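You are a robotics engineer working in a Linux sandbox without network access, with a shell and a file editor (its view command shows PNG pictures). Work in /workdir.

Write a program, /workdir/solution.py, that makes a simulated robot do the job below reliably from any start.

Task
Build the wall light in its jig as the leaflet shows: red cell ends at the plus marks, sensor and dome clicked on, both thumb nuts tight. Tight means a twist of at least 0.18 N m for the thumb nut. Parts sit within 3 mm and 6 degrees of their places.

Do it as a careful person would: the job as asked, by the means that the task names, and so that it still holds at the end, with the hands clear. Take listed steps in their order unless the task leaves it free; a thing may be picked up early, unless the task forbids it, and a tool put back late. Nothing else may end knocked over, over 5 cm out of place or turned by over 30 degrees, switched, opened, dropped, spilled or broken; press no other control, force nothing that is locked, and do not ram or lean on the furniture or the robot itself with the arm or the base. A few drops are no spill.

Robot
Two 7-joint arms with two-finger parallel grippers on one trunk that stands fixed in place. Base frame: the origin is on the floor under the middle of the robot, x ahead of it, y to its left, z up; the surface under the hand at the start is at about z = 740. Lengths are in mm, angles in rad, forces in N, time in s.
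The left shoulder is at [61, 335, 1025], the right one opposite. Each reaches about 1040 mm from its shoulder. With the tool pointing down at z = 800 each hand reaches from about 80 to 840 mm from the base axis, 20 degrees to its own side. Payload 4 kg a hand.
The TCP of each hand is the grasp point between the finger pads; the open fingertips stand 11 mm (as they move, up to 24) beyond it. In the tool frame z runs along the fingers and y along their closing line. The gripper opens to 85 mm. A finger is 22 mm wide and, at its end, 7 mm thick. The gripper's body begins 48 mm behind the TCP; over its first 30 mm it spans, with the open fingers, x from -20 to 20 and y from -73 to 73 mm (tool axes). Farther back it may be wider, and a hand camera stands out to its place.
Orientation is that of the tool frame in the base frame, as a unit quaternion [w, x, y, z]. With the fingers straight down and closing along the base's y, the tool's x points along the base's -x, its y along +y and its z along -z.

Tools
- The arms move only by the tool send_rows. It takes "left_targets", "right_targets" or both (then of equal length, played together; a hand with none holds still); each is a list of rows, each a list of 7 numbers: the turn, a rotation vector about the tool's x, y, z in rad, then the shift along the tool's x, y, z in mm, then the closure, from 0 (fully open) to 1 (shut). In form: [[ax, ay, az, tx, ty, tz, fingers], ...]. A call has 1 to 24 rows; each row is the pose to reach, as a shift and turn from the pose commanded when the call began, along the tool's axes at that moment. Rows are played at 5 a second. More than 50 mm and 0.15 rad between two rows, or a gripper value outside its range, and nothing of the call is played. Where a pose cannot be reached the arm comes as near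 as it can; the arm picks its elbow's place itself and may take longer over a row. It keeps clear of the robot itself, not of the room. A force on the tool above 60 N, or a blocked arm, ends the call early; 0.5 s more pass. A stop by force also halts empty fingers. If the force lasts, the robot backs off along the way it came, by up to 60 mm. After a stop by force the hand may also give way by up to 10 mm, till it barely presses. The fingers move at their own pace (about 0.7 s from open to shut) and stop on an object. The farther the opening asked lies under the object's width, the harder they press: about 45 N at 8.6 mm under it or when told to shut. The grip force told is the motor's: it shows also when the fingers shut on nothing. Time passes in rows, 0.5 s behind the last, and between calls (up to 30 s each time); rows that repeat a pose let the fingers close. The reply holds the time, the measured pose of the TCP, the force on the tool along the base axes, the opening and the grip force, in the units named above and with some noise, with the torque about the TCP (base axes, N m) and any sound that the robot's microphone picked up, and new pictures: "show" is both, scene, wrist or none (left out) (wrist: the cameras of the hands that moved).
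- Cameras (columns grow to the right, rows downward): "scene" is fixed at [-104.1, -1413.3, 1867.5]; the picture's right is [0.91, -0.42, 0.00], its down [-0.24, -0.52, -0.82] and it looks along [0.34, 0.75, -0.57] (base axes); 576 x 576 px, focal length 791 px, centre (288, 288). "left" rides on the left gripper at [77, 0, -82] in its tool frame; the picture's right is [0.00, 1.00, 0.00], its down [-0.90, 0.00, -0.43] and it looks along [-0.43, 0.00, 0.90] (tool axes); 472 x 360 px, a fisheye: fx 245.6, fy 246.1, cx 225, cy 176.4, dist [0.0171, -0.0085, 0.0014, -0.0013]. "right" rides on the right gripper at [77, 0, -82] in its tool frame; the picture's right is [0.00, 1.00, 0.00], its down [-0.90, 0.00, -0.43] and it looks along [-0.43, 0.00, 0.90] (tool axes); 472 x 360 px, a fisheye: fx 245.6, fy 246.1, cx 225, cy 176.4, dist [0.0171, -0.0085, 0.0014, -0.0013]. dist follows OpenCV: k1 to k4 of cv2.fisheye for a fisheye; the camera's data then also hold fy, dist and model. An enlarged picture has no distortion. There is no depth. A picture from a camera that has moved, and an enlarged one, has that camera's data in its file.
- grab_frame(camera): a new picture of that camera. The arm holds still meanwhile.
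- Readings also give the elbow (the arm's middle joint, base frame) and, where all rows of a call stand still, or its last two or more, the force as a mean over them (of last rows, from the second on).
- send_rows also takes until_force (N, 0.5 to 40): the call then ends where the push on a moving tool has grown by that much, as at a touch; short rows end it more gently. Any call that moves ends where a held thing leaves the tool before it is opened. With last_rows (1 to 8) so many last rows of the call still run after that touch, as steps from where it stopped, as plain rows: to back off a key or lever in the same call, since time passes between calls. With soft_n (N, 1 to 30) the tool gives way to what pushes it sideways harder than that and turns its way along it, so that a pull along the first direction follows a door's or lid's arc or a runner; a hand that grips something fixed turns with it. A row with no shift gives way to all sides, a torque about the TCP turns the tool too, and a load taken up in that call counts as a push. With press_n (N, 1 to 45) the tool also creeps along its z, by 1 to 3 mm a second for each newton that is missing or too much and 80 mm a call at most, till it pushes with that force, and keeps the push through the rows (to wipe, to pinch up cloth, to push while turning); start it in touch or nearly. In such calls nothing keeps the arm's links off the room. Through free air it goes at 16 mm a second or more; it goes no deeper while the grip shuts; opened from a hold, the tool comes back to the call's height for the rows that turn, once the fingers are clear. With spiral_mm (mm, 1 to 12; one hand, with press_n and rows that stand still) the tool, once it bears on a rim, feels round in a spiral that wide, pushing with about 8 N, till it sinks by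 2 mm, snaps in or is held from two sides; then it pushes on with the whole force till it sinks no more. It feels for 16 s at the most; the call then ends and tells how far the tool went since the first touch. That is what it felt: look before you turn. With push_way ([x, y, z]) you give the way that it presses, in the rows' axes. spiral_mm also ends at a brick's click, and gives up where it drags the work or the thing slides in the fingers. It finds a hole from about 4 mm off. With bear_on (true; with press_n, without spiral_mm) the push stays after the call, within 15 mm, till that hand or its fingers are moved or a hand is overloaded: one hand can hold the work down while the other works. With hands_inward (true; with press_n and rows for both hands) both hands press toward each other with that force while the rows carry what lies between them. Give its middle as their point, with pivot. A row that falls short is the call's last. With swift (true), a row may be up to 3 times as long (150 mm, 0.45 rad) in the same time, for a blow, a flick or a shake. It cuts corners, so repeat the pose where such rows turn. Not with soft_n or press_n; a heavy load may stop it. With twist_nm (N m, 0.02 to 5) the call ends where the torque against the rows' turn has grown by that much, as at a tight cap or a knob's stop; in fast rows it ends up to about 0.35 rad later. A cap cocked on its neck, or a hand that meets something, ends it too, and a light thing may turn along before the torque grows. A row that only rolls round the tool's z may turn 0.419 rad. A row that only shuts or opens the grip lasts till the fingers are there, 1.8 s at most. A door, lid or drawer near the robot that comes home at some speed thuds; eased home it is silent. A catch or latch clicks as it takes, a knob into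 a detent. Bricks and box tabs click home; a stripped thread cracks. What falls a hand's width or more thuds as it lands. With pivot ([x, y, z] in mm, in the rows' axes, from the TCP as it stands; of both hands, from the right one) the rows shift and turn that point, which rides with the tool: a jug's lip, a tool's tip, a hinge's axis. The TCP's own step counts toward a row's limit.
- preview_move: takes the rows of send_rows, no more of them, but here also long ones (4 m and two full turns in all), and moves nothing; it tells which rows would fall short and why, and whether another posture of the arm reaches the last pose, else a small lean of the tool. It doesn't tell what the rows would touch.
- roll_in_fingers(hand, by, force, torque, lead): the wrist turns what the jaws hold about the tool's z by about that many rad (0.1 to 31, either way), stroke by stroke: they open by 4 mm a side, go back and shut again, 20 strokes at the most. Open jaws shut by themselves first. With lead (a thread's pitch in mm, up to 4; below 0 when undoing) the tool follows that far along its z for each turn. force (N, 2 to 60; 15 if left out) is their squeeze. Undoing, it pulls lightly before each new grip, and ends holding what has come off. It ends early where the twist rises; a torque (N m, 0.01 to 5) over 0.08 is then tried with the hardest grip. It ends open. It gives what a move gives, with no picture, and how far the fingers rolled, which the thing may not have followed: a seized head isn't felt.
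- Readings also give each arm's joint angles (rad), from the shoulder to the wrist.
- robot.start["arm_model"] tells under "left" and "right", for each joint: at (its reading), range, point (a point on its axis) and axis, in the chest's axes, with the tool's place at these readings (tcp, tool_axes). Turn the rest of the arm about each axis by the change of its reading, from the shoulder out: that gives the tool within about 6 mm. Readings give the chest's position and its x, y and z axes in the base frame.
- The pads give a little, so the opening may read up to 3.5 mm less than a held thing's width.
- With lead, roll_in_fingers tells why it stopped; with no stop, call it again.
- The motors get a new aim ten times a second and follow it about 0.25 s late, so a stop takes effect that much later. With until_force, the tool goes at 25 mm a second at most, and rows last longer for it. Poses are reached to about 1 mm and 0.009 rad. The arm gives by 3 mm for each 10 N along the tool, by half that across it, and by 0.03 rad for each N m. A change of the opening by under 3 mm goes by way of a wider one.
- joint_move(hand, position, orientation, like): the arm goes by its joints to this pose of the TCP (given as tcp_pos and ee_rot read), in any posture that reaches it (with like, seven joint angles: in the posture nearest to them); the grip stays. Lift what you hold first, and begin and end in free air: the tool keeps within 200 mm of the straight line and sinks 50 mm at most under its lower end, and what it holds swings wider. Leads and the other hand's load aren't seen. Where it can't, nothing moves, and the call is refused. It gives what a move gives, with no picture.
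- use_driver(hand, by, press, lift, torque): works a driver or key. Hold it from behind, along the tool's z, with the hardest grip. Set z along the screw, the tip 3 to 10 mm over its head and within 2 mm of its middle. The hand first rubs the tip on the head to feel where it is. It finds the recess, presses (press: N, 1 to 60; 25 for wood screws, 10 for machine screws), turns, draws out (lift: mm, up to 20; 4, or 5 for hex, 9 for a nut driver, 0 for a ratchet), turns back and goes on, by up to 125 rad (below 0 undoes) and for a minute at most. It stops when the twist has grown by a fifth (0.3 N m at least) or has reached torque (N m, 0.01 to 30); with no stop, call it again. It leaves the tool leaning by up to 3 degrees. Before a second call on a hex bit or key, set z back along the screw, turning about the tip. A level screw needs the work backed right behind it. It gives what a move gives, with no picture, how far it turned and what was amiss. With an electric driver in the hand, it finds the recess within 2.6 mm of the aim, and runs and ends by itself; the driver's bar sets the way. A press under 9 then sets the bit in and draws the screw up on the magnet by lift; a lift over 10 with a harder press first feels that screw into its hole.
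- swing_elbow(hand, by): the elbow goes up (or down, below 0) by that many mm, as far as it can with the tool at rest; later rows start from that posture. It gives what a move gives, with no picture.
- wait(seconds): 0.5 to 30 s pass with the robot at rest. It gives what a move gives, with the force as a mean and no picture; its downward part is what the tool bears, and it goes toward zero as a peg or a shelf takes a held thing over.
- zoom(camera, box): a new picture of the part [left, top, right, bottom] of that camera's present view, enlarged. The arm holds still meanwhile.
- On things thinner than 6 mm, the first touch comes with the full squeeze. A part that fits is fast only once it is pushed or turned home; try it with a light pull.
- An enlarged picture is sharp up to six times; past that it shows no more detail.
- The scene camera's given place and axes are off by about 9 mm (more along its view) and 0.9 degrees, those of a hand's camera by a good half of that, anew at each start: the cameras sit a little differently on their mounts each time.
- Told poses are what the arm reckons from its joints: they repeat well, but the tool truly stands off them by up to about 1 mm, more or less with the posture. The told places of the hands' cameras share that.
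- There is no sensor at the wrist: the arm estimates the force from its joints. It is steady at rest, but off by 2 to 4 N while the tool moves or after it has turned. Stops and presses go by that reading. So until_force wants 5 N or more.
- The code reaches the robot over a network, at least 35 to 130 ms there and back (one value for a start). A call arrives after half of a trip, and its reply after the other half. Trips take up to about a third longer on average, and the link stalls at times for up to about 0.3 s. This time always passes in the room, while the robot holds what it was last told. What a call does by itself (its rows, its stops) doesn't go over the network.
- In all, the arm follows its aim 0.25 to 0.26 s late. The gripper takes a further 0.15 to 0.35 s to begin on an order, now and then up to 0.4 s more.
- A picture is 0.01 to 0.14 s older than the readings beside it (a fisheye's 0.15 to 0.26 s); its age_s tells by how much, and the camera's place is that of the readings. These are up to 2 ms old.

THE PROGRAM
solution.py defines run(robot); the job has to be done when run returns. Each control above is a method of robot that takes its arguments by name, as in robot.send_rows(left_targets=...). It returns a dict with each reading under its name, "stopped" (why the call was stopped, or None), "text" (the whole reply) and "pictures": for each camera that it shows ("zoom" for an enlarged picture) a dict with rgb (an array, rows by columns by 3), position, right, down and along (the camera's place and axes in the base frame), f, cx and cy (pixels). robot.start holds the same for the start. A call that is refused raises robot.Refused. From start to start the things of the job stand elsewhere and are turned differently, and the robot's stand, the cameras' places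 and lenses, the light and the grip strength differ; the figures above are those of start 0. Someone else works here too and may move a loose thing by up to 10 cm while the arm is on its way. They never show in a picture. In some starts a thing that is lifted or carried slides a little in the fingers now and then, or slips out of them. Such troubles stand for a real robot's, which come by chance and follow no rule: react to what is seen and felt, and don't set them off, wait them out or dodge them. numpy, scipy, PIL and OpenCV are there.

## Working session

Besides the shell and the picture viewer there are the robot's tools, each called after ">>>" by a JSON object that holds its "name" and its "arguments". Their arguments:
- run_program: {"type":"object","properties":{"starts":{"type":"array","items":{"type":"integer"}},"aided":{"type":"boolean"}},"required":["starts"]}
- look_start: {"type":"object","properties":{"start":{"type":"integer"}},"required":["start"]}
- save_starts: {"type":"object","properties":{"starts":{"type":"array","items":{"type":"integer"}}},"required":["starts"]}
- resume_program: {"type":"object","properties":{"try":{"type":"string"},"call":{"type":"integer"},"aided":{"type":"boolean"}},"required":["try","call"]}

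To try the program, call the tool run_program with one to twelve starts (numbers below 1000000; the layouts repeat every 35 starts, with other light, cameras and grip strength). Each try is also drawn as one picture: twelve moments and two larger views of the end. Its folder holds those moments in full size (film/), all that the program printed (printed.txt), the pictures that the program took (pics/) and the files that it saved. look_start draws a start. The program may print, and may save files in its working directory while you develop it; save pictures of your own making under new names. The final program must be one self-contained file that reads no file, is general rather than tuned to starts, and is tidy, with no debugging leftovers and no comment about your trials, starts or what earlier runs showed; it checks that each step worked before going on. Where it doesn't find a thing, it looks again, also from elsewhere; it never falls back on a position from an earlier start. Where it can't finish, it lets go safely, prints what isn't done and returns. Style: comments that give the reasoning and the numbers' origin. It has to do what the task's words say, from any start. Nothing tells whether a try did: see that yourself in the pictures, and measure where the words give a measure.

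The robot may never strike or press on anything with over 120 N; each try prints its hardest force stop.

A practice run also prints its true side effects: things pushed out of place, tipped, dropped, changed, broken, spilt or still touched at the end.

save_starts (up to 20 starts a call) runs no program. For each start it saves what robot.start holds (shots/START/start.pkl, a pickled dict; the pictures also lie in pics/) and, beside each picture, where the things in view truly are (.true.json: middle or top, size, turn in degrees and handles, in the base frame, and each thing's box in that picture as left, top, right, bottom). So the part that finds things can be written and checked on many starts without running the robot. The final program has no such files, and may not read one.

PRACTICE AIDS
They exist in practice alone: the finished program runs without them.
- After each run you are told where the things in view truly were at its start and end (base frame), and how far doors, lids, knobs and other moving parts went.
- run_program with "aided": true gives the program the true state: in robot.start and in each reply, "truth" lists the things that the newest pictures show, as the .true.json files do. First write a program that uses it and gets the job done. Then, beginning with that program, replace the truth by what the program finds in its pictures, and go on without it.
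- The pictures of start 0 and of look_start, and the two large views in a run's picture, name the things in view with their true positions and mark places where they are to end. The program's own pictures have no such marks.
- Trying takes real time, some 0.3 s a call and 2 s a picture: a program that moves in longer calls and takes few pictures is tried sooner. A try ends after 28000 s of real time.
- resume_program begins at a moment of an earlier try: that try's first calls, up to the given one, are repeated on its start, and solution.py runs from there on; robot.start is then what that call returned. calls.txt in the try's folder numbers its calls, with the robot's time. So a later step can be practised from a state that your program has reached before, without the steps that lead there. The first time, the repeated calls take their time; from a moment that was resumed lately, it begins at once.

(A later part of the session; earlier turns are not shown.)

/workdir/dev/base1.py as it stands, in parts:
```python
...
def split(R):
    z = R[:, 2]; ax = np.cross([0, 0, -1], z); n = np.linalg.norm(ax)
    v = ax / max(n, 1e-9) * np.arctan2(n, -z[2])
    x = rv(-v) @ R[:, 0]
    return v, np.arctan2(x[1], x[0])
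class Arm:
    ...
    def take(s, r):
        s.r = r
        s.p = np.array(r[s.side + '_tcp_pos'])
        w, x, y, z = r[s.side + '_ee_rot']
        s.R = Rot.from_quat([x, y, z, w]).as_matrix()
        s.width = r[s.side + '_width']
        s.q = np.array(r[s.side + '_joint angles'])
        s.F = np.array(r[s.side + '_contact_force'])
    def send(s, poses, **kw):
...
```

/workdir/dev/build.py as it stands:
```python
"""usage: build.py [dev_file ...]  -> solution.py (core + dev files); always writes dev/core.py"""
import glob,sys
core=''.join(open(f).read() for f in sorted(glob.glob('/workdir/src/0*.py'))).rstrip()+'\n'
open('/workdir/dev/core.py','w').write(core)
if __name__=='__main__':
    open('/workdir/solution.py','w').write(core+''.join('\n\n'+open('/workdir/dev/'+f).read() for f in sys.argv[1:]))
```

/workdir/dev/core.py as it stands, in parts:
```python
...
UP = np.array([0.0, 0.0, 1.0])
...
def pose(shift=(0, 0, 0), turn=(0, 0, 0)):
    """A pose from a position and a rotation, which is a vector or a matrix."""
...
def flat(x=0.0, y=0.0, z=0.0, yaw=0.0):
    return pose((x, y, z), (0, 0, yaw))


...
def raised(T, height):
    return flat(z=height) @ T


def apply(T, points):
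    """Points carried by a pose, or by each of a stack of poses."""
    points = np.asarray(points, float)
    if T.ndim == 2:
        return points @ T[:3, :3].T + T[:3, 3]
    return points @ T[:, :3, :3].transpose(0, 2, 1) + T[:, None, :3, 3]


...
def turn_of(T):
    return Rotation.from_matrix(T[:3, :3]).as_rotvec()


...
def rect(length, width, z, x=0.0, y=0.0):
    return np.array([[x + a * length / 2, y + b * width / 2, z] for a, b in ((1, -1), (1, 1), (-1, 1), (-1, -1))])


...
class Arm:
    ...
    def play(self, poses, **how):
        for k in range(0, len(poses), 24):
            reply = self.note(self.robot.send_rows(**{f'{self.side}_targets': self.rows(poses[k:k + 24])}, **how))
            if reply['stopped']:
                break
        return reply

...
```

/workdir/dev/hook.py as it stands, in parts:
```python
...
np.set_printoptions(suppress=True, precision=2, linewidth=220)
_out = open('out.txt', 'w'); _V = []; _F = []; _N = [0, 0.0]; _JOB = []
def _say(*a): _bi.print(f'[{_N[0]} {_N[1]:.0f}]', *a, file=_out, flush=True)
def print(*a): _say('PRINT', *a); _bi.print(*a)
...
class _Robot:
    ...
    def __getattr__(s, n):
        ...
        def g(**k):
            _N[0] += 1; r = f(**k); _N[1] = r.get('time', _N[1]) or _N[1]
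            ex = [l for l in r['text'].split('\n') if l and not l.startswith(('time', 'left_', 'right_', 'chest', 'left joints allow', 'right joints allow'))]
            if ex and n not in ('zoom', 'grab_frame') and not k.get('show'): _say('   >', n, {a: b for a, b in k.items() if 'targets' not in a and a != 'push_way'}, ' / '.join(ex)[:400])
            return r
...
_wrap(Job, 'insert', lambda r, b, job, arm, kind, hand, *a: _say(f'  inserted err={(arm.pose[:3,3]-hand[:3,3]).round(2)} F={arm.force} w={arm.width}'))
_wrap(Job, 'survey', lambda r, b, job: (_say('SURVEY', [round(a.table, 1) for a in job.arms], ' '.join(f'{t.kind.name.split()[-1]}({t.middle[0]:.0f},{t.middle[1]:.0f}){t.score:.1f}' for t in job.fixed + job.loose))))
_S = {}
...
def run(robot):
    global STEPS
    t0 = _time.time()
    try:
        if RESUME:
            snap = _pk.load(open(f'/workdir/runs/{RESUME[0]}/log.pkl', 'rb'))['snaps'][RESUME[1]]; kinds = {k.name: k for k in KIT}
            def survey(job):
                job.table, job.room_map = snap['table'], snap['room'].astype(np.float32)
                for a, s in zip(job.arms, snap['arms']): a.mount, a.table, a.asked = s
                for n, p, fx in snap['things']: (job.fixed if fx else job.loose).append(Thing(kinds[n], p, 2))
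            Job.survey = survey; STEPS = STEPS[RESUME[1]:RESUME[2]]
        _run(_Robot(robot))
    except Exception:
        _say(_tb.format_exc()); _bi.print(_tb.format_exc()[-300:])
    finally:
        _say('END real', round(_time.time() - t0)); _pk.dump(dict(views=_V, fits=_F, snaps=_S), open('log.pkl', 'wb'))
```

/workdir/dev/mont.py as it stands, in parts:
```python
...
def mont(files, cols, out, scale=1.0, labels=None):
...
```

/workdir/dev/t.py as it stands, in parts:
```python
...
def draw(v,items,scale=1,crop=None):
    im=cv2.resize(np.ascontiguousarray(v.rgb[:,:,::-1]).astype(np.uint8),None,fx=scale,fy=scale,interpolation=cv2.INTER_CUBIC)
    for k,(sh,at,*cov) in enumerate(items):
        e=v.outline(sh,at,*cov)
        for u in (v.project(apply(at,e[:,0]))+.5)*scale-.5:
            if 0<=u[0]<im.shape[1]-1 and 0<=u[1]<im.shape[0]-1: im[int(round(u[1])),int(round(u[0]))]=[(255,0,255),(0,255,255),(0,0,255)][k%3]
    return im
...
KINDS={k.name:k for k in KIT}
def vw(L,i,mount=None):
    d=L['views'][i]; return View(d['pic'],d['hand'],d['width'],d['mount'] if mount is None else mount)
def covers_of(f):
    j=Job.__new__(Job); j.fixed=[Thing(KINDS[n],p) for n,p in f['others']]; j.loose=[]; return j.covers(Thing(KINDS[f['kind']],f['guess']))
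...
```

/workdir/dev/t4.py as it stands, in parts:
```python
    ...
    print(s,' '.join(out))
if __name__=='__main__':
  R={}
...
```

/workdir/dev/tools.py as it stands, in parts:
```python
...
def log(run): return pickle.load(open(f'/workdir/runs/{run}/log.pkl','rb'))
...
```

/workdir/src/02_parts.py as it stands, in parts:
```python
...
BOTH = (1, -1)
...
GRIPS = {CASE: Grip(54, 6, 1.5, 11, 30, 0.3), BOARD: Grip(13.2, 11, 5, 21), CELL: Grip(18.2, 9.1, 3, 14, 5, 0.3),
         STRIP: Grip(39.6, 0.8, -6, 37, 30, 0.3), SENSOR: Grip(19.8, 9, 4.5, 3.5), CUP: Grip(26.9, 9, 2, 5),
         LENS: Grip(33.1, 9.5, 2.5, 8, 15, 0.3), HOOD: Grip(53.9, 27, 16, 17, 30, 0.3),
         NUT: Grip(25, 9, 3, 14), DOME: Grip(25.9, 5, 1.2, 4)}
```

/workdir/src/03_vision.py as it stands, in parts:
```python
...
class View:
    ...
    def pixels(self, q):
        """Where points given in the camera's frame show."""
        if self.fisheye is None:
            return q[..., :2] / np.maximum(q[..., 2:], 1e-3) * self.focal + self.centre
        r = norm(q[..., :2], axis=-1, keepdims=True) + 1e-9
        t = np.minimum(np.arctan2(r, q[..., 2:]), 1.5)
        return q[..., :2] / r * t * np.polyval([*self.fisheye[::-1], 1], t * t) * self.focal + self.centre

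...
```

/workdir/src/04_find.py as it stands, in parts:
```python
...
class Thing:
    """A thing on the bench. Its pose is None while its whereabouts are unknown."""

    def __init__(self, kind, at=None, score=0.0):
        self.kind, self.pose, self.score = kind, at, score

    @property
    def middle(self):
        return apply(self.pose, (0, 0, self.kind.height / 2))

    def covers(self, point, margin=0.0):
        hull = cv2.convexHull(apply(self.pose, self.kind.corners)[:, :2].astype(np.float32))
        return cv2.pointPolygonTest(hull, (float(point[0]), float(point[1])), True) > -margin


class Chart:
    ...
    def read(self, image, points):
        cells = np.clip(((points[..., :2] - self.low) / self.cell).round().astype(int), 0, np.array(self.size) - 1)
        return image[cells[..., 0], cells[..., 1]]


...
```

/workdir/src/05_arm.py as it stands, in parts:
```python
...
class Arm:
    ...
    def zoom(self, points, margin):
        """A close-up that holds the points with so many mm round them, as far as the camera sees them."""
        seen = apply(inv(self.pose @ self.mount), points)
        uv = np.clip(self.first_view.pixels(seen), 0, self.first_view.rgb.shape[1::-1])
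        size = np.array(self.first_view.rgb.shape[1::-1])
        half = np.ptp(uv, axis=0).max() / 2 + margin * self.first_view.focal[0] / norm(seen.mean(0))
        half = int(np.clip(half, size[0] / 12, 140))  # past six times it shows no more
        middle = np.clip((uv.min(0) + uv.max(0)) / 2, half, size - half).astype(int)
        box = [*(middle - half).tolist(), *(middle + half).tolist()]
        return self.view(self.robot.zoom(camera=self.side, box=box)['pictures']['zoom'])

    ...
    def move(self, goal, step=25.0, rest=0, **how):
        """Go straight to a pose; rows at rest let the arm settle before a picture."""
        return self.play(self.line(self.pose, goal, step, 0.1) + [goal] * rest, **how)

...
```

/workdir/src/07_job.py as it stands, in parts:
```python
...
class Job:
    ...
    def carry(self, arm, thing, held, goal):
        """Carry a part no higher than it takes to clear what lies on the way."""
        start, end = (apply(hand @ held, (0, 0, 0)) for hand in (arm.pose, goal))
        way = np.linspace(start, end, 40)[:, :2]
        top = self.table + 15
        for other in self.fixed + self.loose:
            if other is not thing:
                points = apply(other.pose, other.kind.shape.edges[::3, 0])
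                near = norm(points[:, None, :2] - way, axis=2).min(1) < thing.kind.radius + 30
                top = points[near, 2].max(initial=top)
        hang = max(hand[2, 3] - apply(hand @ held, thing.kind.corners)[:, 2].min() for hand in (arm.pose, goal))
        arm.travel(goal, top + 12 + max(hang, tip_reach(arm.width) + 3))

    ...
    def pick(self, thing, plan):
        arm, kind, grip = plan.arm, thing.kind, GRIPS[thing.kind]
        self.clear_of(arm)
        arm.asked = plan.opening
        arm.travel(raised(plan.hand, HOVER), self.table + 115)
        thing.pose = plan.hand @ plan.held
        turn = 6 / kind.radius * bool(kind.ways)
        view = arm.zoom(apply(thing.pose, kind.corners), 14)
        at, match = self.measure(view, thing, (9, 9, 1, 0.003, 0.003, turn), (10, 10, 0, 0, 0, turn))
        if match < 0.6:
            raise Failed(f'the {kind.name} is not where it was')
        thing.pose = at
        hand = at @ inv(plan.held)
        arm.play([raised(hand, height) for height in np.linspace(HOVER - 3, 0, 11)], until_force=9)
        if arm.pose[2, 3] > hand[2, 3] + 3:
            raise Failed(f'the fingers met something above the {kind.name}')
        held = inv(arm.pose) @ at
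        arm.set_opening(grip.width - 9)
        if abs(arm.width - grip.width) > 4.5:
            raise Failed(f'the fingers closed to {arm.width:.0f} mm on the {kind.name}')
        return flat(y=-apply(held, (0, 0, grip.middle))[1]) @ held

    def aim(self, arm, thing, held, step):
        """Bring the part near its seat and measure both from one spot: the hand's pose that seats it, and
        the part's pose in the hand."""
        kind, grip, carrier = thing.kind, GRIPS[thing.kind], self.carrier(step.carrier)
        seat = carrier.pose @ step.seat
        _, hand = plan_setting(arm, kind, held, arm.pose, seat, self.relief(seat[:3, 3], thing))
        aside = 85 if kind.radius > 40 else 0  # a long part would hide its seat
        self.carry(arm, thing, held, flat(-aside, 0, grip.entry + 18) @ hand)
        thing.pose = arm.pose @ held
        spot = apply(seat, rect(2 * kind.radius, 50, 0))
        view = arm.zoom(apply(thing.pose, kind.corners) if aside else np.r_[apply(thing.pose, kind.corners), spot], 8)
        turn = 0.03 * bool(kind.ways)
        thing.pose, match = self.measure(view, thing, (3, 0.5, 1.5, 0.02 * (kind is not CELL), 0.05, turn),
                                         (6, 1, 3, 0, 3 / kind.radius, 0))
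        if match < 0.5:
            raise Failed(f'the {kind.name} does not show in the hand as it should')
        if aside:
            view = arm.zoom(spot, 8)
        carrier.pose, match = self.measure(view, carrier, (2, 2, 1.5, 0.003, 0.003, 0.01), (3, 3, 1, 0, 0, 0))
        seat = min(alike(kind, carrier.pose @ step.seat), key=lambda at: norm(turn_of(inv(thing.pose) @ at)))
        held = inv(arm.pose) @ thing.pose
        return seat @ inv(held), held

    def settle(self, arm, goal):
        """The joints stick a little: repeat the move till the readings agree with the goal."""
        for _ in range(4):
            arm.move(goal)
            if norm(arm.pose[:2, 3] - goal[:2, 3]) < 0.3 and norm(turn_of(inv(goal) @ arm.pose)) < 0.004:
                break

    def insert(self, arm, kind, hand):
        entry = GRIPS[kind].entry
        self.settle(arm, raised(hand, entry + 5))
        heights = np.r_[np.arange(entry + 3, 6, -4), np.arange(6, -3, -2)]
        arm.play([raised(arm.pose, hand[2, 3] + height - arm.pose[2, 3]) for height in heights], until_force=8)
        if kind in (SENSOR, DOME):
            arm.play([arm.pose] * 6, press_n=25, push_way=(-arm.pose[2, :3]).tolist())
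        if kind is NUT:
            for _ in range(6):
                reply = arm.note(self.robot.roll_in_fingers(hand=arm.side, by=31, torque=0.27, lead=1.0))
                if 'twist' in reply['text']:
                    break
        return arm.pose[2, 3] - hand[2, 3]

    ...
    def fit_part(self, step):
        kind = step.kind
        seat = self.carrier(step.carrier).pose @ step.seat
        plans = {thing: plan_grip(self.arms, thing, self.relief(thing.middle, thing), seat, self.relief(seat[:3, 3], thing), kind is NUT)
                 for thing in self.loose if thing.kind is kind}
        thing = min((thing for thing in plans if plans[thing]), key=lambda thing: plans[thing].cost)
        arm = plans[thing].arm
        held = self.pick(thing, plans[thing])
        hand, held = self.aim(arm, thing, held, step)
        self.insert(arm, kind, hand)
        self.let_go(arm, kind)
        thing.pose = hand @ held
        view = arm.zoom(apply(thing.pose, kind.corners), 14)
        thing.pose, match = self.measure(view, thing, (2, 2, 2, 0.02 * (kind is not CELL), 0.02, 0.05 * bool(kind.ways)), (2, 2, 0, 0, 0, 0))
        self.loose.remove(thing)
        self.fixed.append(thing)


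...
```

View /workdir/tmp/m.png

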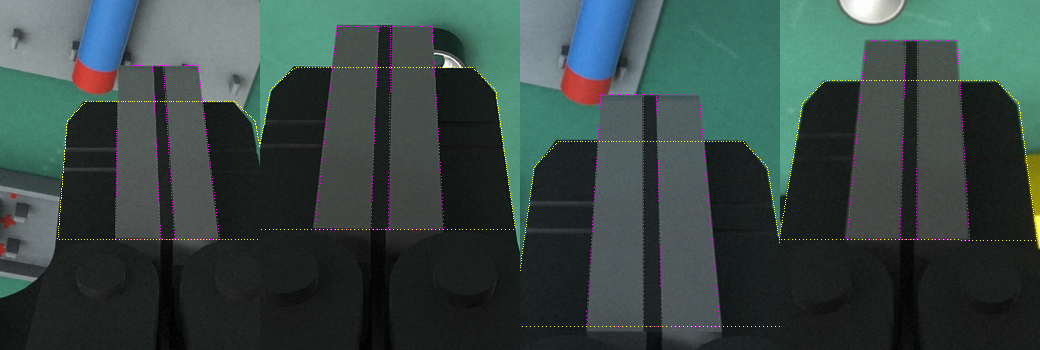

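```bash
cd /workdir/src; python - <<'E'
s=open('05_arm.py').read()
a=s.index("        seen = apply(inv(self.pose @ self.mount), points)"); b=s.index("        half = np.ptp")
s=s[:a]+'''        seen = apply(inv(self.pose @ self.mount), points)
        seen = seen[norm(seen, axis=1) < norm(seen, axis=1).min() + 45]  # of a long part, the near end will do
        size = np.array(self.first_view.rgb.shape[1::-1])
        uv = np.clip(self.first_view.pixels(seen), 0, size)
'''+s[b:]
open('05_arm.py','w').write(s)
s=open('04_find.py').read()
s=s.replace('''    def covers(self, point''','''    @property
    def points(self):
        return apply(self.pose, self.kind.shape.edges[::3, 0])

    def covers(self, point''')
open('04_find.py','w').write(s)
s=open('07_job.py').read()
s=s.replace("arm.zoom(apply(thing.pose, kind.corners), 14)","arm.zoom(thing.points, 14)").replace("points = apply(other.pose, other.kind.shape.edges[::3, 0])","points = other.points")
s=s.replace("""        aside = 85 if kind.radius > 40 else 0  # a long part would hide its seat
        self.carry(arm, thing, held, flat(-aside, 0, grip.entry + 18) @ hand)
""","""        aside = kind.radius > 40  # a long part would hide its seat
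        offset = np.array([-85, -kind.radius / 3 * np.sign(hand[1, 0]), 0]) * aside
        self.carry(arm, thing, held, pose(offset + (grip.entry + 18) * UP) @ hand)
""").replace("""        spot = apply(seat, rect(2 * kind.radius, 50, 0))
        view = arm.zoom(apply(thing.pose, kind.corners) if aside else np.r_[apply(thing.pose, kind.corners), spot], 8)
""","""        spot = apply(seat, [(x, y, 0) for x in np.linspace(-1, 1, 15) * (kind.radius + 10) for y in (-27, 27)])
        view = arm.zoom(thing.points if aside else np.r_[thing.points, spot], 6)
""").replace("view = arm.zoom(spot, 8)","view = arm.zoom(spot, 15)")
a=s.index("    def settle("); b=s.index("        heights = np.r_")
s=s[:a]+'''    def settle(self, arm, goal, points):
        """The joints stick a little: repeat the move till these points of the held part are over their places."""
        arm.move(goal)
        for _ in range(4):
            off = apply(goal, points) - apply(arm.pose, points)
            if norm(off[:, :2], axis=1).max() < 0.3:
                break
            turn = turn_of(goal @ inv(arm.pose)) * UP
            arm.move(pose(arm.pose[:3, 3] + off.mean(0), pose(turn=turn)[:3, :3] @ arm.pose[:3, :3]))

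    def insert(self, arm, kind, hand, held):
        entry = GRIPS[kind].entry
        self.settle(arm, raised(hand, entry + 5), apply(held, [(0.8 * kind.radius * a, 0, 0) for a in BOTH]))
'''+s[b:]
s=s.replace("self.insert(arm, kind, hand)","self.insert(arm, kind, hand, held)")
open('07_job.py','w').write(s)
s=open('../dev/hook.py').read()
s=s.replace("_JOB = []","_R = []").replace("_N[0] += 1; r = f(**k);","_N[0] += 1; r = f(**k); _R.append((n, k, r));").replace("snaps=_S)","snaps=_S, calls=_R, start=robot.start)").replace("round(a.table, 1)","round(float(a.table), 1)")
open('../dev/hook.py','w').write(s)
E
cd ../dev; cat >> t.py <<'E'
class Replay:
    class Refused(Exception): pass
    def __init__(s,run): L=log(run); s.start=L['start']; s.calls=list(L['calls'])
    def __getattr__(s,n):
        def g(**k):
            m,_,r=s.calls.pop(0); assert m==n,(m,n); return r
        return g
E
cat > o.sh <<'E'
#!/bin/bash
# o.sh run start... : print logs
r=$1; shift
for s in "$@"; do echo "== $s"; grep -v '^  File\|^    \|^$' /workdir/runs/${r}_start$s/out.txt | sed 's/: the force on the tool changed by as much as was asked; the commanded pose now lies on the row.s line, as far along as the tool got/ TOUCH/'; done
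E
chmod +x o.sh; python build.py hook.py
```

```text
(no output)
```

>>> {"name": "run_program", "arguments": {"starts": [6,11]}}

```text
start 6: the program ran to its end; ended at 96 s after 54 calls; force stops 0; side effects: none; picture: runs/010_start6/film.png
truly, at the start (base frame, mm): back case middle [632.0, 238.0, 771.0], turned -90.0 degrees; light hood middle [609.0, -127.0, 761.0], turned 88.0 degrees; lamp strip middle [715.0, 140.0, 755.0], turned -90.0 degrees; lithium cell middle [386.0, 278.0, 749.0], turned 106.0 degrees; lithium cell middle [508.0, 314.0, 753.0], turned 0.0 degrees; lithium cell middle [510.0, 214.0, 749.0], turned 0.0 degrees; driver board middle [449.0, 451.0, 749.0], turned 110.0 degrees; reflector cup middle [587.0, -374.0, 748.0], turned -5.0 degrees; reflector cup middle [687.0, -48.0, 748.0], turned 142.0 degrees; reflector cup middle [692.0, -238.0, 748.0], turned -169.0 degrees; reflector cup middle [412.0, -57.0, 748.0], turned 66.0 degrees; reflector cup middle [541.0, -318.0, 748.0], turned -131.0 degrees; reflector cup middle [817.0, -311.0, 748.0], turned 43.0 degrees; triple lens middle [424.0, 79.0, 745.0], turned 83.0 degrees; triple lens middle [689.0, -151.0, 745.0], turned 99.0 degrees; sensor block middle [447.0, 181.0, 749.0], turned 100.0 degrees
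truly, at the end (base frame, mm): back case middle [533.0, 39.0, 777.0], turned -90.0 degrees; light hood middle [609.0, -127.0, 761.0], turned 88.0 degrees; lamp strip middle [715.0, 140.0, 755.0], turned -90.0 degrees; lithium cell middle [386.0, 278.0, 749.0], turned 106.0 degrees; lithium cell middle [533.0, -17.0, 759.0], turned -90.0 degrees; lithium cell middle [510.0, 214.0, 749.0], turned 0.0 degrees; driver board middle [533.0, -66.0, 759.0], turned 89.0 degrees; reflector cup middle [587.0, -374.0, 748.0], turned -5.0 degrees; reflector cup middle [687.0, -48.0, 748.0], turned 142.0 degrees; reflector cup middle [692.0, -238.0, 748.0], turned -169.0 degrees; reflector cup middle [412.0, -57.0, 748.0], turned 66.0 degrees; reflector cup middle [541.0, -318.0, 748.0], turned -131.0 degrees; reflector cup middle [817.0, -311.0, 748.0], turned 43.0 degrees; triple lens middle [424.0, 79.0, 745.0], turned 83.0 degrees; triple lens middle [689.0, -151.0, 745.0], turned 99.0 degrees; sensor block middle [447.0, 181.0, 749.0], turned 100.0 degrees
on.py", line 1075, in fit_part
    held = self.pick(thing, plans[thing])
  File "solution.py", line 1115, in g
    r = f(*a, **k)
  File "solution.py", line 1009, in pick
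    raise Failed(f'the fingers met something above the {kind.name}')
<run_path>.Failed: the fingers met something above the cell

start 11: the program ran to its end; ended at 40 s after 22 calls; force stops 0; side effects: none; picture: runs/010_start11/film.png
truly, at the start (base frame, mm): back case middle [634.0, 151.0, 771.0], turned -84.0 degrees; light hood middle [629.0, -203.0, 761.0], turned -95.0 degrees; lamp strip middle [715.0, 90.0, 755.0], turned -90.0 degrees; lithium cell middle [508.0, 312.0, 753.0], turned 0.0 degrees; lithium cell middle [311.0, 213.0, 749.0], turned 154.0 degrees; lithium cell middle [388.0, 90.0, 749.0], turned 175.0 degrees; driver board middle [455.0, 422.0, 749.0], turned 152.0 degrees; reflector cup middle [357.0, -108.0, 748.0], turned -60.0 degrees; reflector cup middle [495.0, -343.0, 748.0], turned -16.0 degrees; reflector cup middle [416.0, -51.0, 748.0], turned 91.0 degrees; reflector cup middle [556.0, -485.0, 748.0], turned 69.0 degrees; reflector cup middle [604.0, -410.0, 748.0], turned 16.0 degrees; reflector cup middle [453.0, -223.0, 748.0], turned -68.0 degrees; triple lens middle [721.0, -156.0, 745.0], turned -103.0 degrees; triple lens middle [758.0, -351.0, 745.0], turned 4.0 degrees; sensor block middle [322.0, 332.0, 749.0], turned -171.0 degrees
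truly, at the end (base frame, mm): back case middle [533.0, -10.0, 777.0], turned -90.0 degrees; light hood middle [629.0, -203.0, 761.0], turned -95.0 degrees; lamp strip middle [715.0, 90.0, 755.0], turned -90.0 degrees; lithium cell middle [508.0, 312.0, 753.0], turned 0.0 degrees; lithium cell middle [311.0, 213.0, 749.0], turned 154.0 degrees; lithium cell middle [388.0, 90.0, 749.0], turned 175.0 degrees; driver board middle [455.0, 422.0, 749.0], turned 152.0 degrees; reflector cup middle [357.0, -108.0, 748.0], turned -60.0 degrees; reflector cup middle [495.0, -343.0, 748.0], turned -16.0 degrees; reflector cup middle [416.0, -51.0, 748.0], turned 91.0 degrees; reflector cup middle [556.0, -485.0, 748.0], turned 69.0 degrees; reflector cup middle [604.0, -410.0, 748.0], turned 16.0 degrees; reflector cup middle [453.0, -223.0, 748.0], turned -68.0 degrees; triple lens middle [721.0, -156.0, 745.0], turned -103.0 degrees; triple lens middle [758.0, -351.0, 745.0], turned 4.0 degrees; sensor block middle [322.0, 332.0, 749.0], turned -171.0 degrees
)
  File "solution.py", line 1075, in fit_part
    held = self.pick(thing, plans[thing])
  File "solution.py", line 1115, in g
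    r = f(*a, **k)
  File "solution.py", line 1004, in pick
    raise Failed(f'the {kind.name} is not where it was')
<run_path>.Failed: the driver board is not where it was
```

```bash
cd /workdir/dev; ./o.sh 010 6 11
```

```text
== 6
[5 7] SURVEY [739.2, 739.9] jig(533,39)2.1 rack(509,314)1.9 case(633,237)1.9 board(451,450)2.0 cell(387,277)2.0 cell(508,314)2.0 cell(511,213)1.8 strip(716,139)2.2 sensor(448,180)2.2 cup(691,-239)1.8 cup(541,-317)1.8 cup(412,-57)1.8 cup(687,-49)1.7 cup(816,-311)1.7 cup(586,-374)1.7 lens(688,-151)2.2 lens(424,79)2.2 hood(609,-128)2.1 nut(620,-429)2.0 nut(722,378)1.9 dome(679,-357)2.0
[5 7] STEP 0 back case
[5 7] PICK back case [633. 237. 769.] left cost=0.5 open=72 lean=[-0. -0.  0.] yaw=-90
[8 22]   fit#0 v10 back case m=2.02 d=[-1.58  0.19  2.04] [ 0 -2  1] z=741.1
[10 27]   gripped w=54.1 dheld=[-0.37 -0.02  0.11] [-3 -2  5] F=[-1.1 -0.9  2.3]
[12 30]   fit#1 v11 back case m=1.89 d=[-0.19 -0.03 -0.34] [ 3 -3  2] z=773.7
[13 30]   fit#2 v12 jig m=1.92 d=[-1.07  0.28  2.04] [ 1 -1  2] z=746.6
[18 35]   settled in 5 err=[-0.84  0.02 -0.62] [-4. -3. -8.] q=[ 0.48  0.86 -0.12  1.43  0.13  0.85  0.94]
[19 37]   inserted err=[ 0.06  0.02 -0.02] F=[0.5 1.1 2.1] w=54.1
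[22 40]   fit#3 v13 back case m=1.95 d=[-0.01  0.15  0.18] [ 0 -6 -7] z=746.7
[22 40] STEP 1 driver board
[22 40] PICK driver board [451. 450. 747.] left cost=4.6 open=31 lean=[-0. -0.  0.] yaw=-71
[24 44]   fit#4 v14 driver board m=1.59 d=[-1.83 -0.78  1.59] [ 0  1 21] z=739.4
[26 49]   gripped w=13.9 dheld=[ 0.35 -0.01  0.9 ] [-1  2  2] F=[-1.   0.9 -0.5]
[28 53]   fit#5 v15 driver board m=2.13 d=[ 0.04 -0.06 -0.5 ] [ -1 -64  -2] z=788.9
[28 53]   fit#6 v15 back case m=1.86 d=[ 0.61 -0.14 -0.64] [1 1 2] z=746.1
[33 58]   settled in 5 err=[ 0.4   0.55 -0.7 ] [ 0. -1.  1.] q=[ 0.68  0.98 -0.08  1.07  0.12  1.12  0.79]
[34 60]   inserted err=[-0.    0.35  0.2 ] F=[-2.   0.8  5.5] w=13.9
[37 63]   fit#7 v16 driver board m=1.62 d=[0.98 0.06 0.97] [  7 -14 -15] z=750.6
[37 63] STEP 2 cell
[37 63] PICK cell [508. 314. 749.] left cost=2.4 open=36 lean=[-0. -0.  0.] yaw=-0
[39 68]   fit#8 v17 cell m=1.04 d=[-1.46  0.33  0.33] [0 0 4] z=740.6
[41 72]   gripped w=18.0 dheld=[-0.3  -0.02  0.5 ] [-2  4  4] F=[-0.2  1.1  2.8]
[43 76]   fit#9 v18 cell m=1.23 d=[-0.24  0.01 -0.23] [  0 -32  -2] z=781.0
[43 76]   fit#10 v18 back case m=1.94 d=[-0.4   0.12  0.01] [ 0 -1 -1] z=746.1
[46 79]   settled in 3 err=[-0.01  0.07 -0.11] [ 0. -3.  5.] q=[ 0.59  0.91 -0.1   1.27  0.12  0.97  0.85]
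[47 81]   inserted err=[ 0.19  0.67 -0.71] F=[-0.6  4.9  2.5] w=18.0
[50 85]   fit#11 v19 cell m=1.27 d=[ 2.53 -0.01  0.87] [ 0 -4 -4] z=750.3
[50 85] STEP 3 cell
[50 85] PICK cell [387. 277. 748.] right cost=2.9 open=36 lean=[-0. -0.  0.] yaw=106
[53 94]   fit#12 v20 cell m=1.13 d=[-0.09  0.72  0.02] [0 0 2] z=739.3
[54 96]    > send_rows {'until_force': 9} right hand out of reach, approached as far as the arm can: row 8 (row 8: the arm would meet the other arm; short by 8.0 mm and 0.0 rad)
[54 96] Traceback (most recent call last):
<run_path>.Failed: the fingers met something above the cell
[54 96] END real 209
== 11
[5 6] SURVEY [739.3, 741.8] jig(532,-9)2.0 rack(507,265)2.0 case(633,151)1.9 board(453,420)1.2 cell(312,212)2.0 cell(506,312)1.9 cell(388,91)1.9 strip(714,92)2.1 sensor(321,332)2.1 cup(415,-50)2.0 cup(604,-410)1.8 cup(452,-223)1.8 cup(557,-484)1.8 cup(356,-109)1.8 cup(495,-343)1.7 lens(719,-155)2.2 lens(758,-350)2.2 hood(629,-202)2.1 nut(660,-385)2.0 nut(701,406)1.9 dome(788,-298)2.1
[5 6] STEP 0 back case
[5 6] PICK back case [633. 151. 770.] left cost=0.6 open=72 lean=[-0. -0.  0.] yaw=-84
[8 22]   fit#0 v10 back case m=1.88 d=[0.21 0.24 0.32] [ 0 -1  2] z=740.1
[10 26]   gripped w=54.0 dheld=[-0.22 -0.    0.43] [ 0 -1 -1] F=[ 1.  -0.1  2.7]
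[12 29]   fit#1 v11 back case m=1.85 d=[-0.36 -0.09 -1.07] [-3 -2 -1] z=773.1
[13 29]   fit#2 v12 jig m=2.03 d=[-0.77  0.59 -0.25] [0 1 1] z=745.0
[16 32]   settled in 3 err=[ 0.04  0.25 -0.2 ] [-2.  0.  1.] q=[ 0.67  0.91  0.09  1.32 -0.08  0.92  1.  ]
[17 34]   inserted err=[ 0.64 -0.25  0.6 ] F=[-1.1 -0.3  3.6] w=54.0
[20 36]   fit#3 v13 back case m=1.89 d=[0.62 0.33 0.35] [ -2 -10   0] z=745.4
[20 36] STEP 1 driver board
[20 36] PICK driver board [453. 420. 749.] left cost=4.7 open=31 lean=[-0. -0.  0.] yaw=-117
[22 40]   fit#4 v14 driver board m=0.48 d=[ 3.62  2.13 -0.31] [ 0  0 -7] z=739.9
[22 40] Traceback (most recent call last):
<run_path>.Failed: the driver board is not where it was
[22 40] END real 97
```

```bash
cd /workdir/dev; python - <<'E'
from t import *
ims=[]
for run,ids in (('010_start6',[12,15,16,17,18,19]),('010_start11',[14,11])):
    L=log(run)
    for i in ids: ims.append(draw(vw(L,i),[(KINDS[f['kind']].shape,f['at'],covers_of(f)) for f in L['fits'] if f['view']==i]))
mont(ims,4,'/workdir/tmp/m.png',1,None)
E
```

```text
(no output)
```

View /workdir/tmp/m.png

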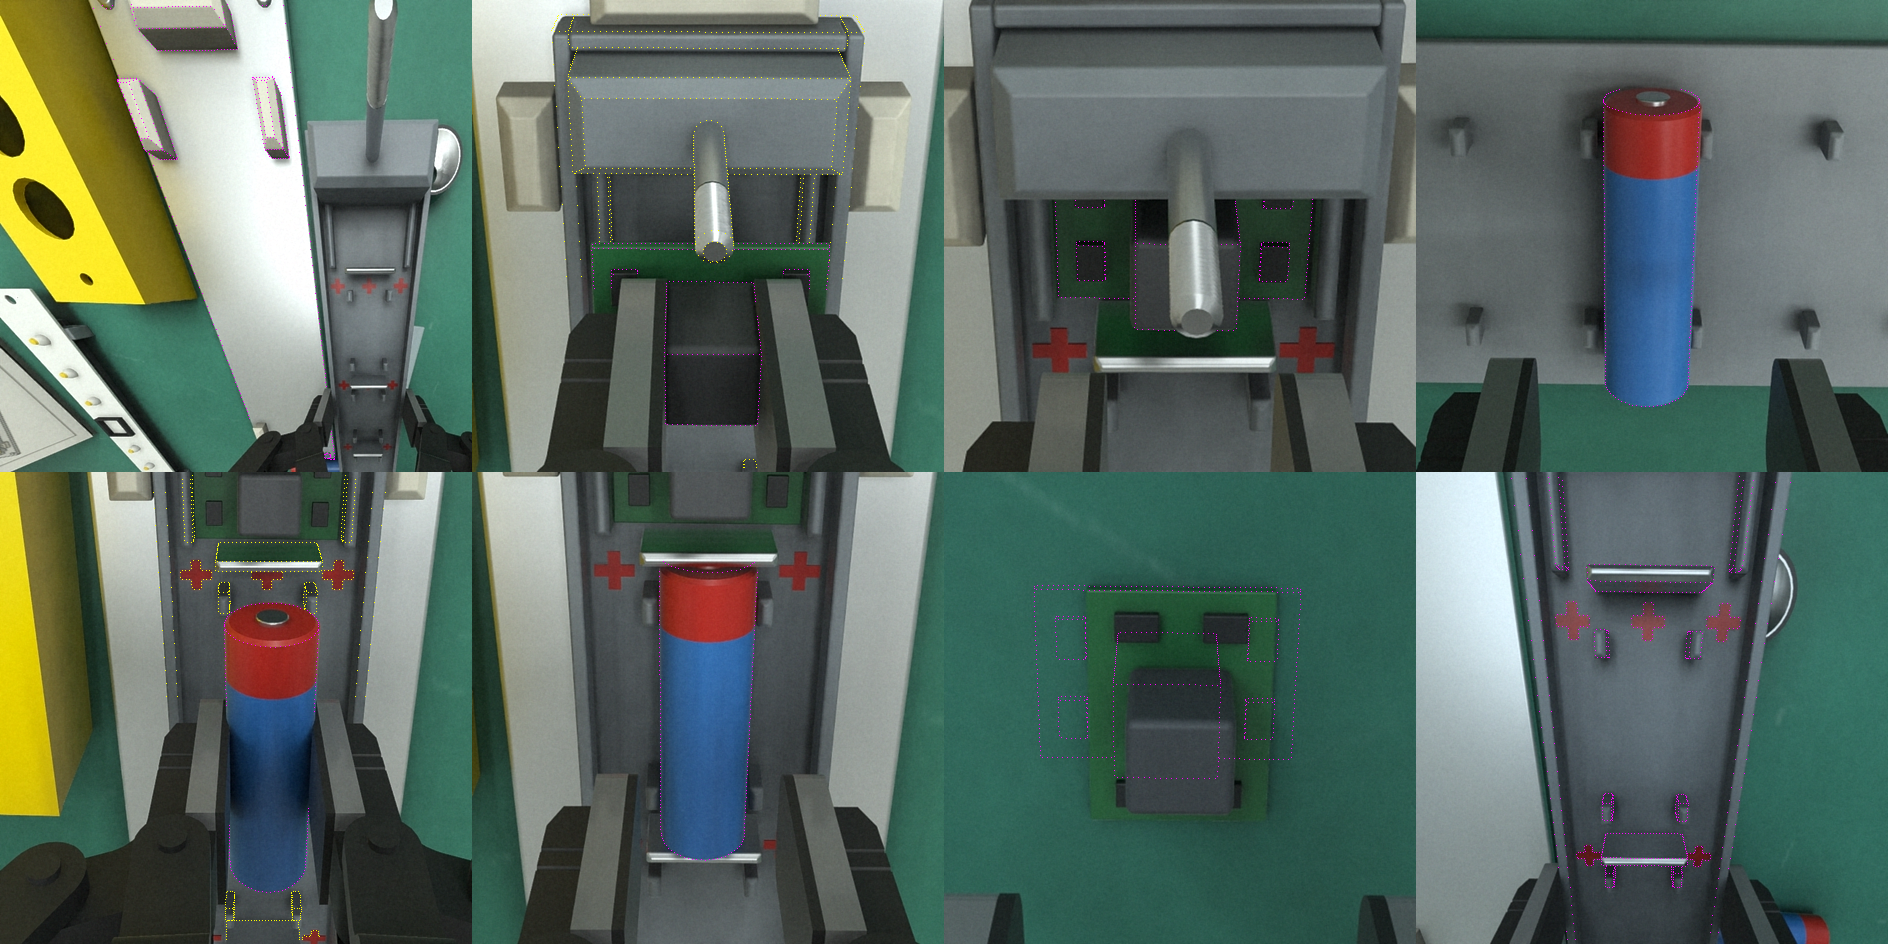

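```bash
cd /workdir/dev; cat > tr.py <<'E'
from t import *
def hp(r,s): return pose(r[s+'_tcp_pos'],Rotation.from_quat(np.roll(r[s+'_ee_rot'],-1)).as_matrix())
if __name__=='__main__':
  L=log(sys.argv[1]); prev=L['start']; want=set()
  for x in sys.argv[2:]: want|=set(range(int(x.split('-')[0]),int(x.split('-')[-1])+1))
  for i,(n,k,r) in enumerate(L['calls'],1):
    if 'left_tcp_pos' not in r: continue
    s='left' if 'left_targets' in k or k.get('hand')=='left' else 'right'
    if i in want:
        A,B=hp(prev,s),hp(r,s); row=np.array(k[s+'_targets'][-1]) if n=='send_rows' else np.zeros(7)
        print(i,n[:4],len(k.get(s+'_targets',[])),'cmd',(A[:3,:3]@row[3:6]).round(1),(A[:3,:3]@row[:3]*1000).round().astype(int),'got',(B[:3,3]-A[:3,3]).round(1),(turn_of(B@inv(A))*1000).round().astype(int),'dq',(np.subtract(r[s+'_joint angles'],prev[s+'_joint angles'])*1000).round().astype(int),'F',r[s+'_contact_force'],r[s+'_width'])
    prev=r
E
python tr.py 010_start6 14-20 29-35 44-48; python tr.py 010_start11 14-18
```

```text
14 send 4 cmd [ 84.5 -46.7 -11.2] [ 6  4 -4] got [ 83.6 -47.1 -12. ] [1 1 0] dq [   2  180   -3 -367    2  190   25] F [0.6, 0.2, -0.5] 54.1
15 send 1 cmd [0.9 0.5 0.8] [ 0  0 -4] got [1.9 0.9 0.8] [ -1  -1 -10] dq [-4 -2 -4 -1  4  0 10] F [0.4, -0.3, -1.1] 54.1
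16 send 1 cmd [-1.  -0.4  0. ] [0 0 6] got [-2.1 -0.6  0.5] [ 1  1 10] dq [  4  -2   4   3  -4   0 -10] F [0.8, -0.4, -0.6] 54.1
17 send 1 cmd [ 1.1  0.2 -0.5] [ 0  0 -4] got [ 2.1  0.6 -0.1] [ 0  0 -3] dq [-2  2  0 -5  2  2  3] F [1.1, -0.5, -0.3] 54.1
18 send 1 cmd [-1.  -0.4 -0.4] [ 0  0 -1] got [-1.8 -0.5 -1. ] [ 0  0 -8] dq [ 0  0 -4  5  2 -4  4] F [1.5, -1.0, 0.0] 54.1
19 send 7 cmd [ -0.    0.  -17.4] [0 0 0] got [  0.9   0.  -15.4] [0 0 3] dq [  0  26   4   5   3 -31  -4] F [0.5, 1.1, 2.1] 54.1
20 send 1 cmd [-0.  0.  0.] [0 0 0] got [-0.6  0.1 -2. ] [0 0 0] dq [ 0  2  0  2  0 -3  0] F [0.0, 0.6, 0.7] 58.8
29 send 1 cmd [  0.2  -1.9 -13.3] [63  3 -1] got [  1.2  -1.5 -13.4] [64  1 -8] dq [ 38  49  27 -63  28  56 -24] F [-1.0, 0.8, -0.7] 13.9
30 send 1 cmd [-1.  -0.4  0.1] [0 0 7] got [-2.  -0.8 -0.7] [ 0  0 10] dq [  4  -2   0   4  -2  -3 -11] F [-0.7, 0.1, -1.6] 13.9
31 send 1 cmd [1.  0.4 0.8] [ 0  0 -3] got [1.5 1.  1.2] [ 0  0 -1] dq [-4  0  0 -4  0  5  4] F [-0.6, 1.4, -2.1] 13.9
32 send 1 cmd [-0.5 -0.6 -0.4] [ 0  0 -1] got [-0.5 -1.5  0. ] [0 0 0] dq [ 2  2  0 -1  0  1 -2] F [-0.4, 0.7, -2.0] 13.9
33 send 1 cmd [-0.   0.9 -0.4] [ 0  0 -1] got [ 0.4  1.5 -1.1] [0 0 0] dq [-2  0  0  3  0 -5  2] F [-0.7, 0.2, -1.9] 13.9
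34 send 10 cmd [ -0.    0.  -27.3] [0 0 0] got [ -0.4  -0.2 -25.1] [-3  3  1] dq [  0  31   0  18   4 -50  -6] F [-2.0, 0.8, 5.5] 13.9
35 send 1 cmd [0. 0. 0.] [0 0 0] got [-0.2 -0.3 -1.9] [  1  -1 -10] dq [-1  2 -1  1  1 -4  7] F [-1.3, -0.9, 2.1] 18.0
44 send 1 cmd [ -0.1   0.1 -12.6] [35 -2 -2] got [  0.7   0.2 -12.2] [37 -6 -6] dq [ 40  24  43 -15   0   5  -6] F [-0.9, 0.0, 0.0] 18.0
45 send 1 cmd [-0.9 -0.1 -0.4] [0 0 4] got [-1.9  0.3 -0.5] [0 0 0] dq [ 0 -1 -1  5  2 -4 -1] F [0.2, 0.0, 0.4] 18.0
46 send 1 cmd [ 1.  -0.4  0.1] [0 0 4] got [ 1.1 -0.3  0. ] [-1  1  8] dq [ 0  3  1 -5 -3  4 -7] F [-0.8, -0.5, -0.4] 18.0
47 send 8 cmd [  0.   -0.  -20.9] [0 0 0] got [  0.2   0.6 -19.6] [ 0 -3  0] dq [ -2  26   2  14   5 -44  -2] F [-0.6, 4.9, 2.5] 18.0
48 send 1 cmd [-0. -0. -0.] [0 0 0] got [0.  0.1 0. ] [0 3 0] dq [2 2 0 0 0 2 0] F [0.4, 1.6, 0.3] 22.8
14 send 4 cmd [ 86.  -48.9 -12.1] [ 0 -5  7] got [ 85.7 -49.9 -11.9] [ 0 -6  7] dq [ -18  191   20 -385  -18  194   13] F [0.1, 0.5, 0.3] 54.0
15 send 1 cmd [ 0.2  1.  -0.2] [0 0 0] got [ 0.4  1.3 -0.3] [-1  1  1] dq [-1 -2  0  0  0 -2  1] F [0.0, 0.0, -0.5] 54.0
16 send 1 cmd [-0.1 -0.3  0.1] [ 0  0 -1] got [-0.1 -0.1 -0.1] [0 0 0] dq [0 2 0 0 0 0 0] F [-0.2, -0.3, 0.4] 54.0
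17 send 7 cmd [ -0.   -0.  -17.8] [0 0 0] got [  0.6  -0.5 -15.2] [ 0  0 -1] dq [ -4  22  -6   5  -1 -28   2] F [-1.1, -0.3, 3.6] 54.0
18 send 1 cmd [0. 0. 0.] [0 0 0] got [-1.   0.1 -2.2] [0 0 0] dq [ 0  2  0  5  0 -7  0] F [1.2, -1.0, 2.5] 59.5
```

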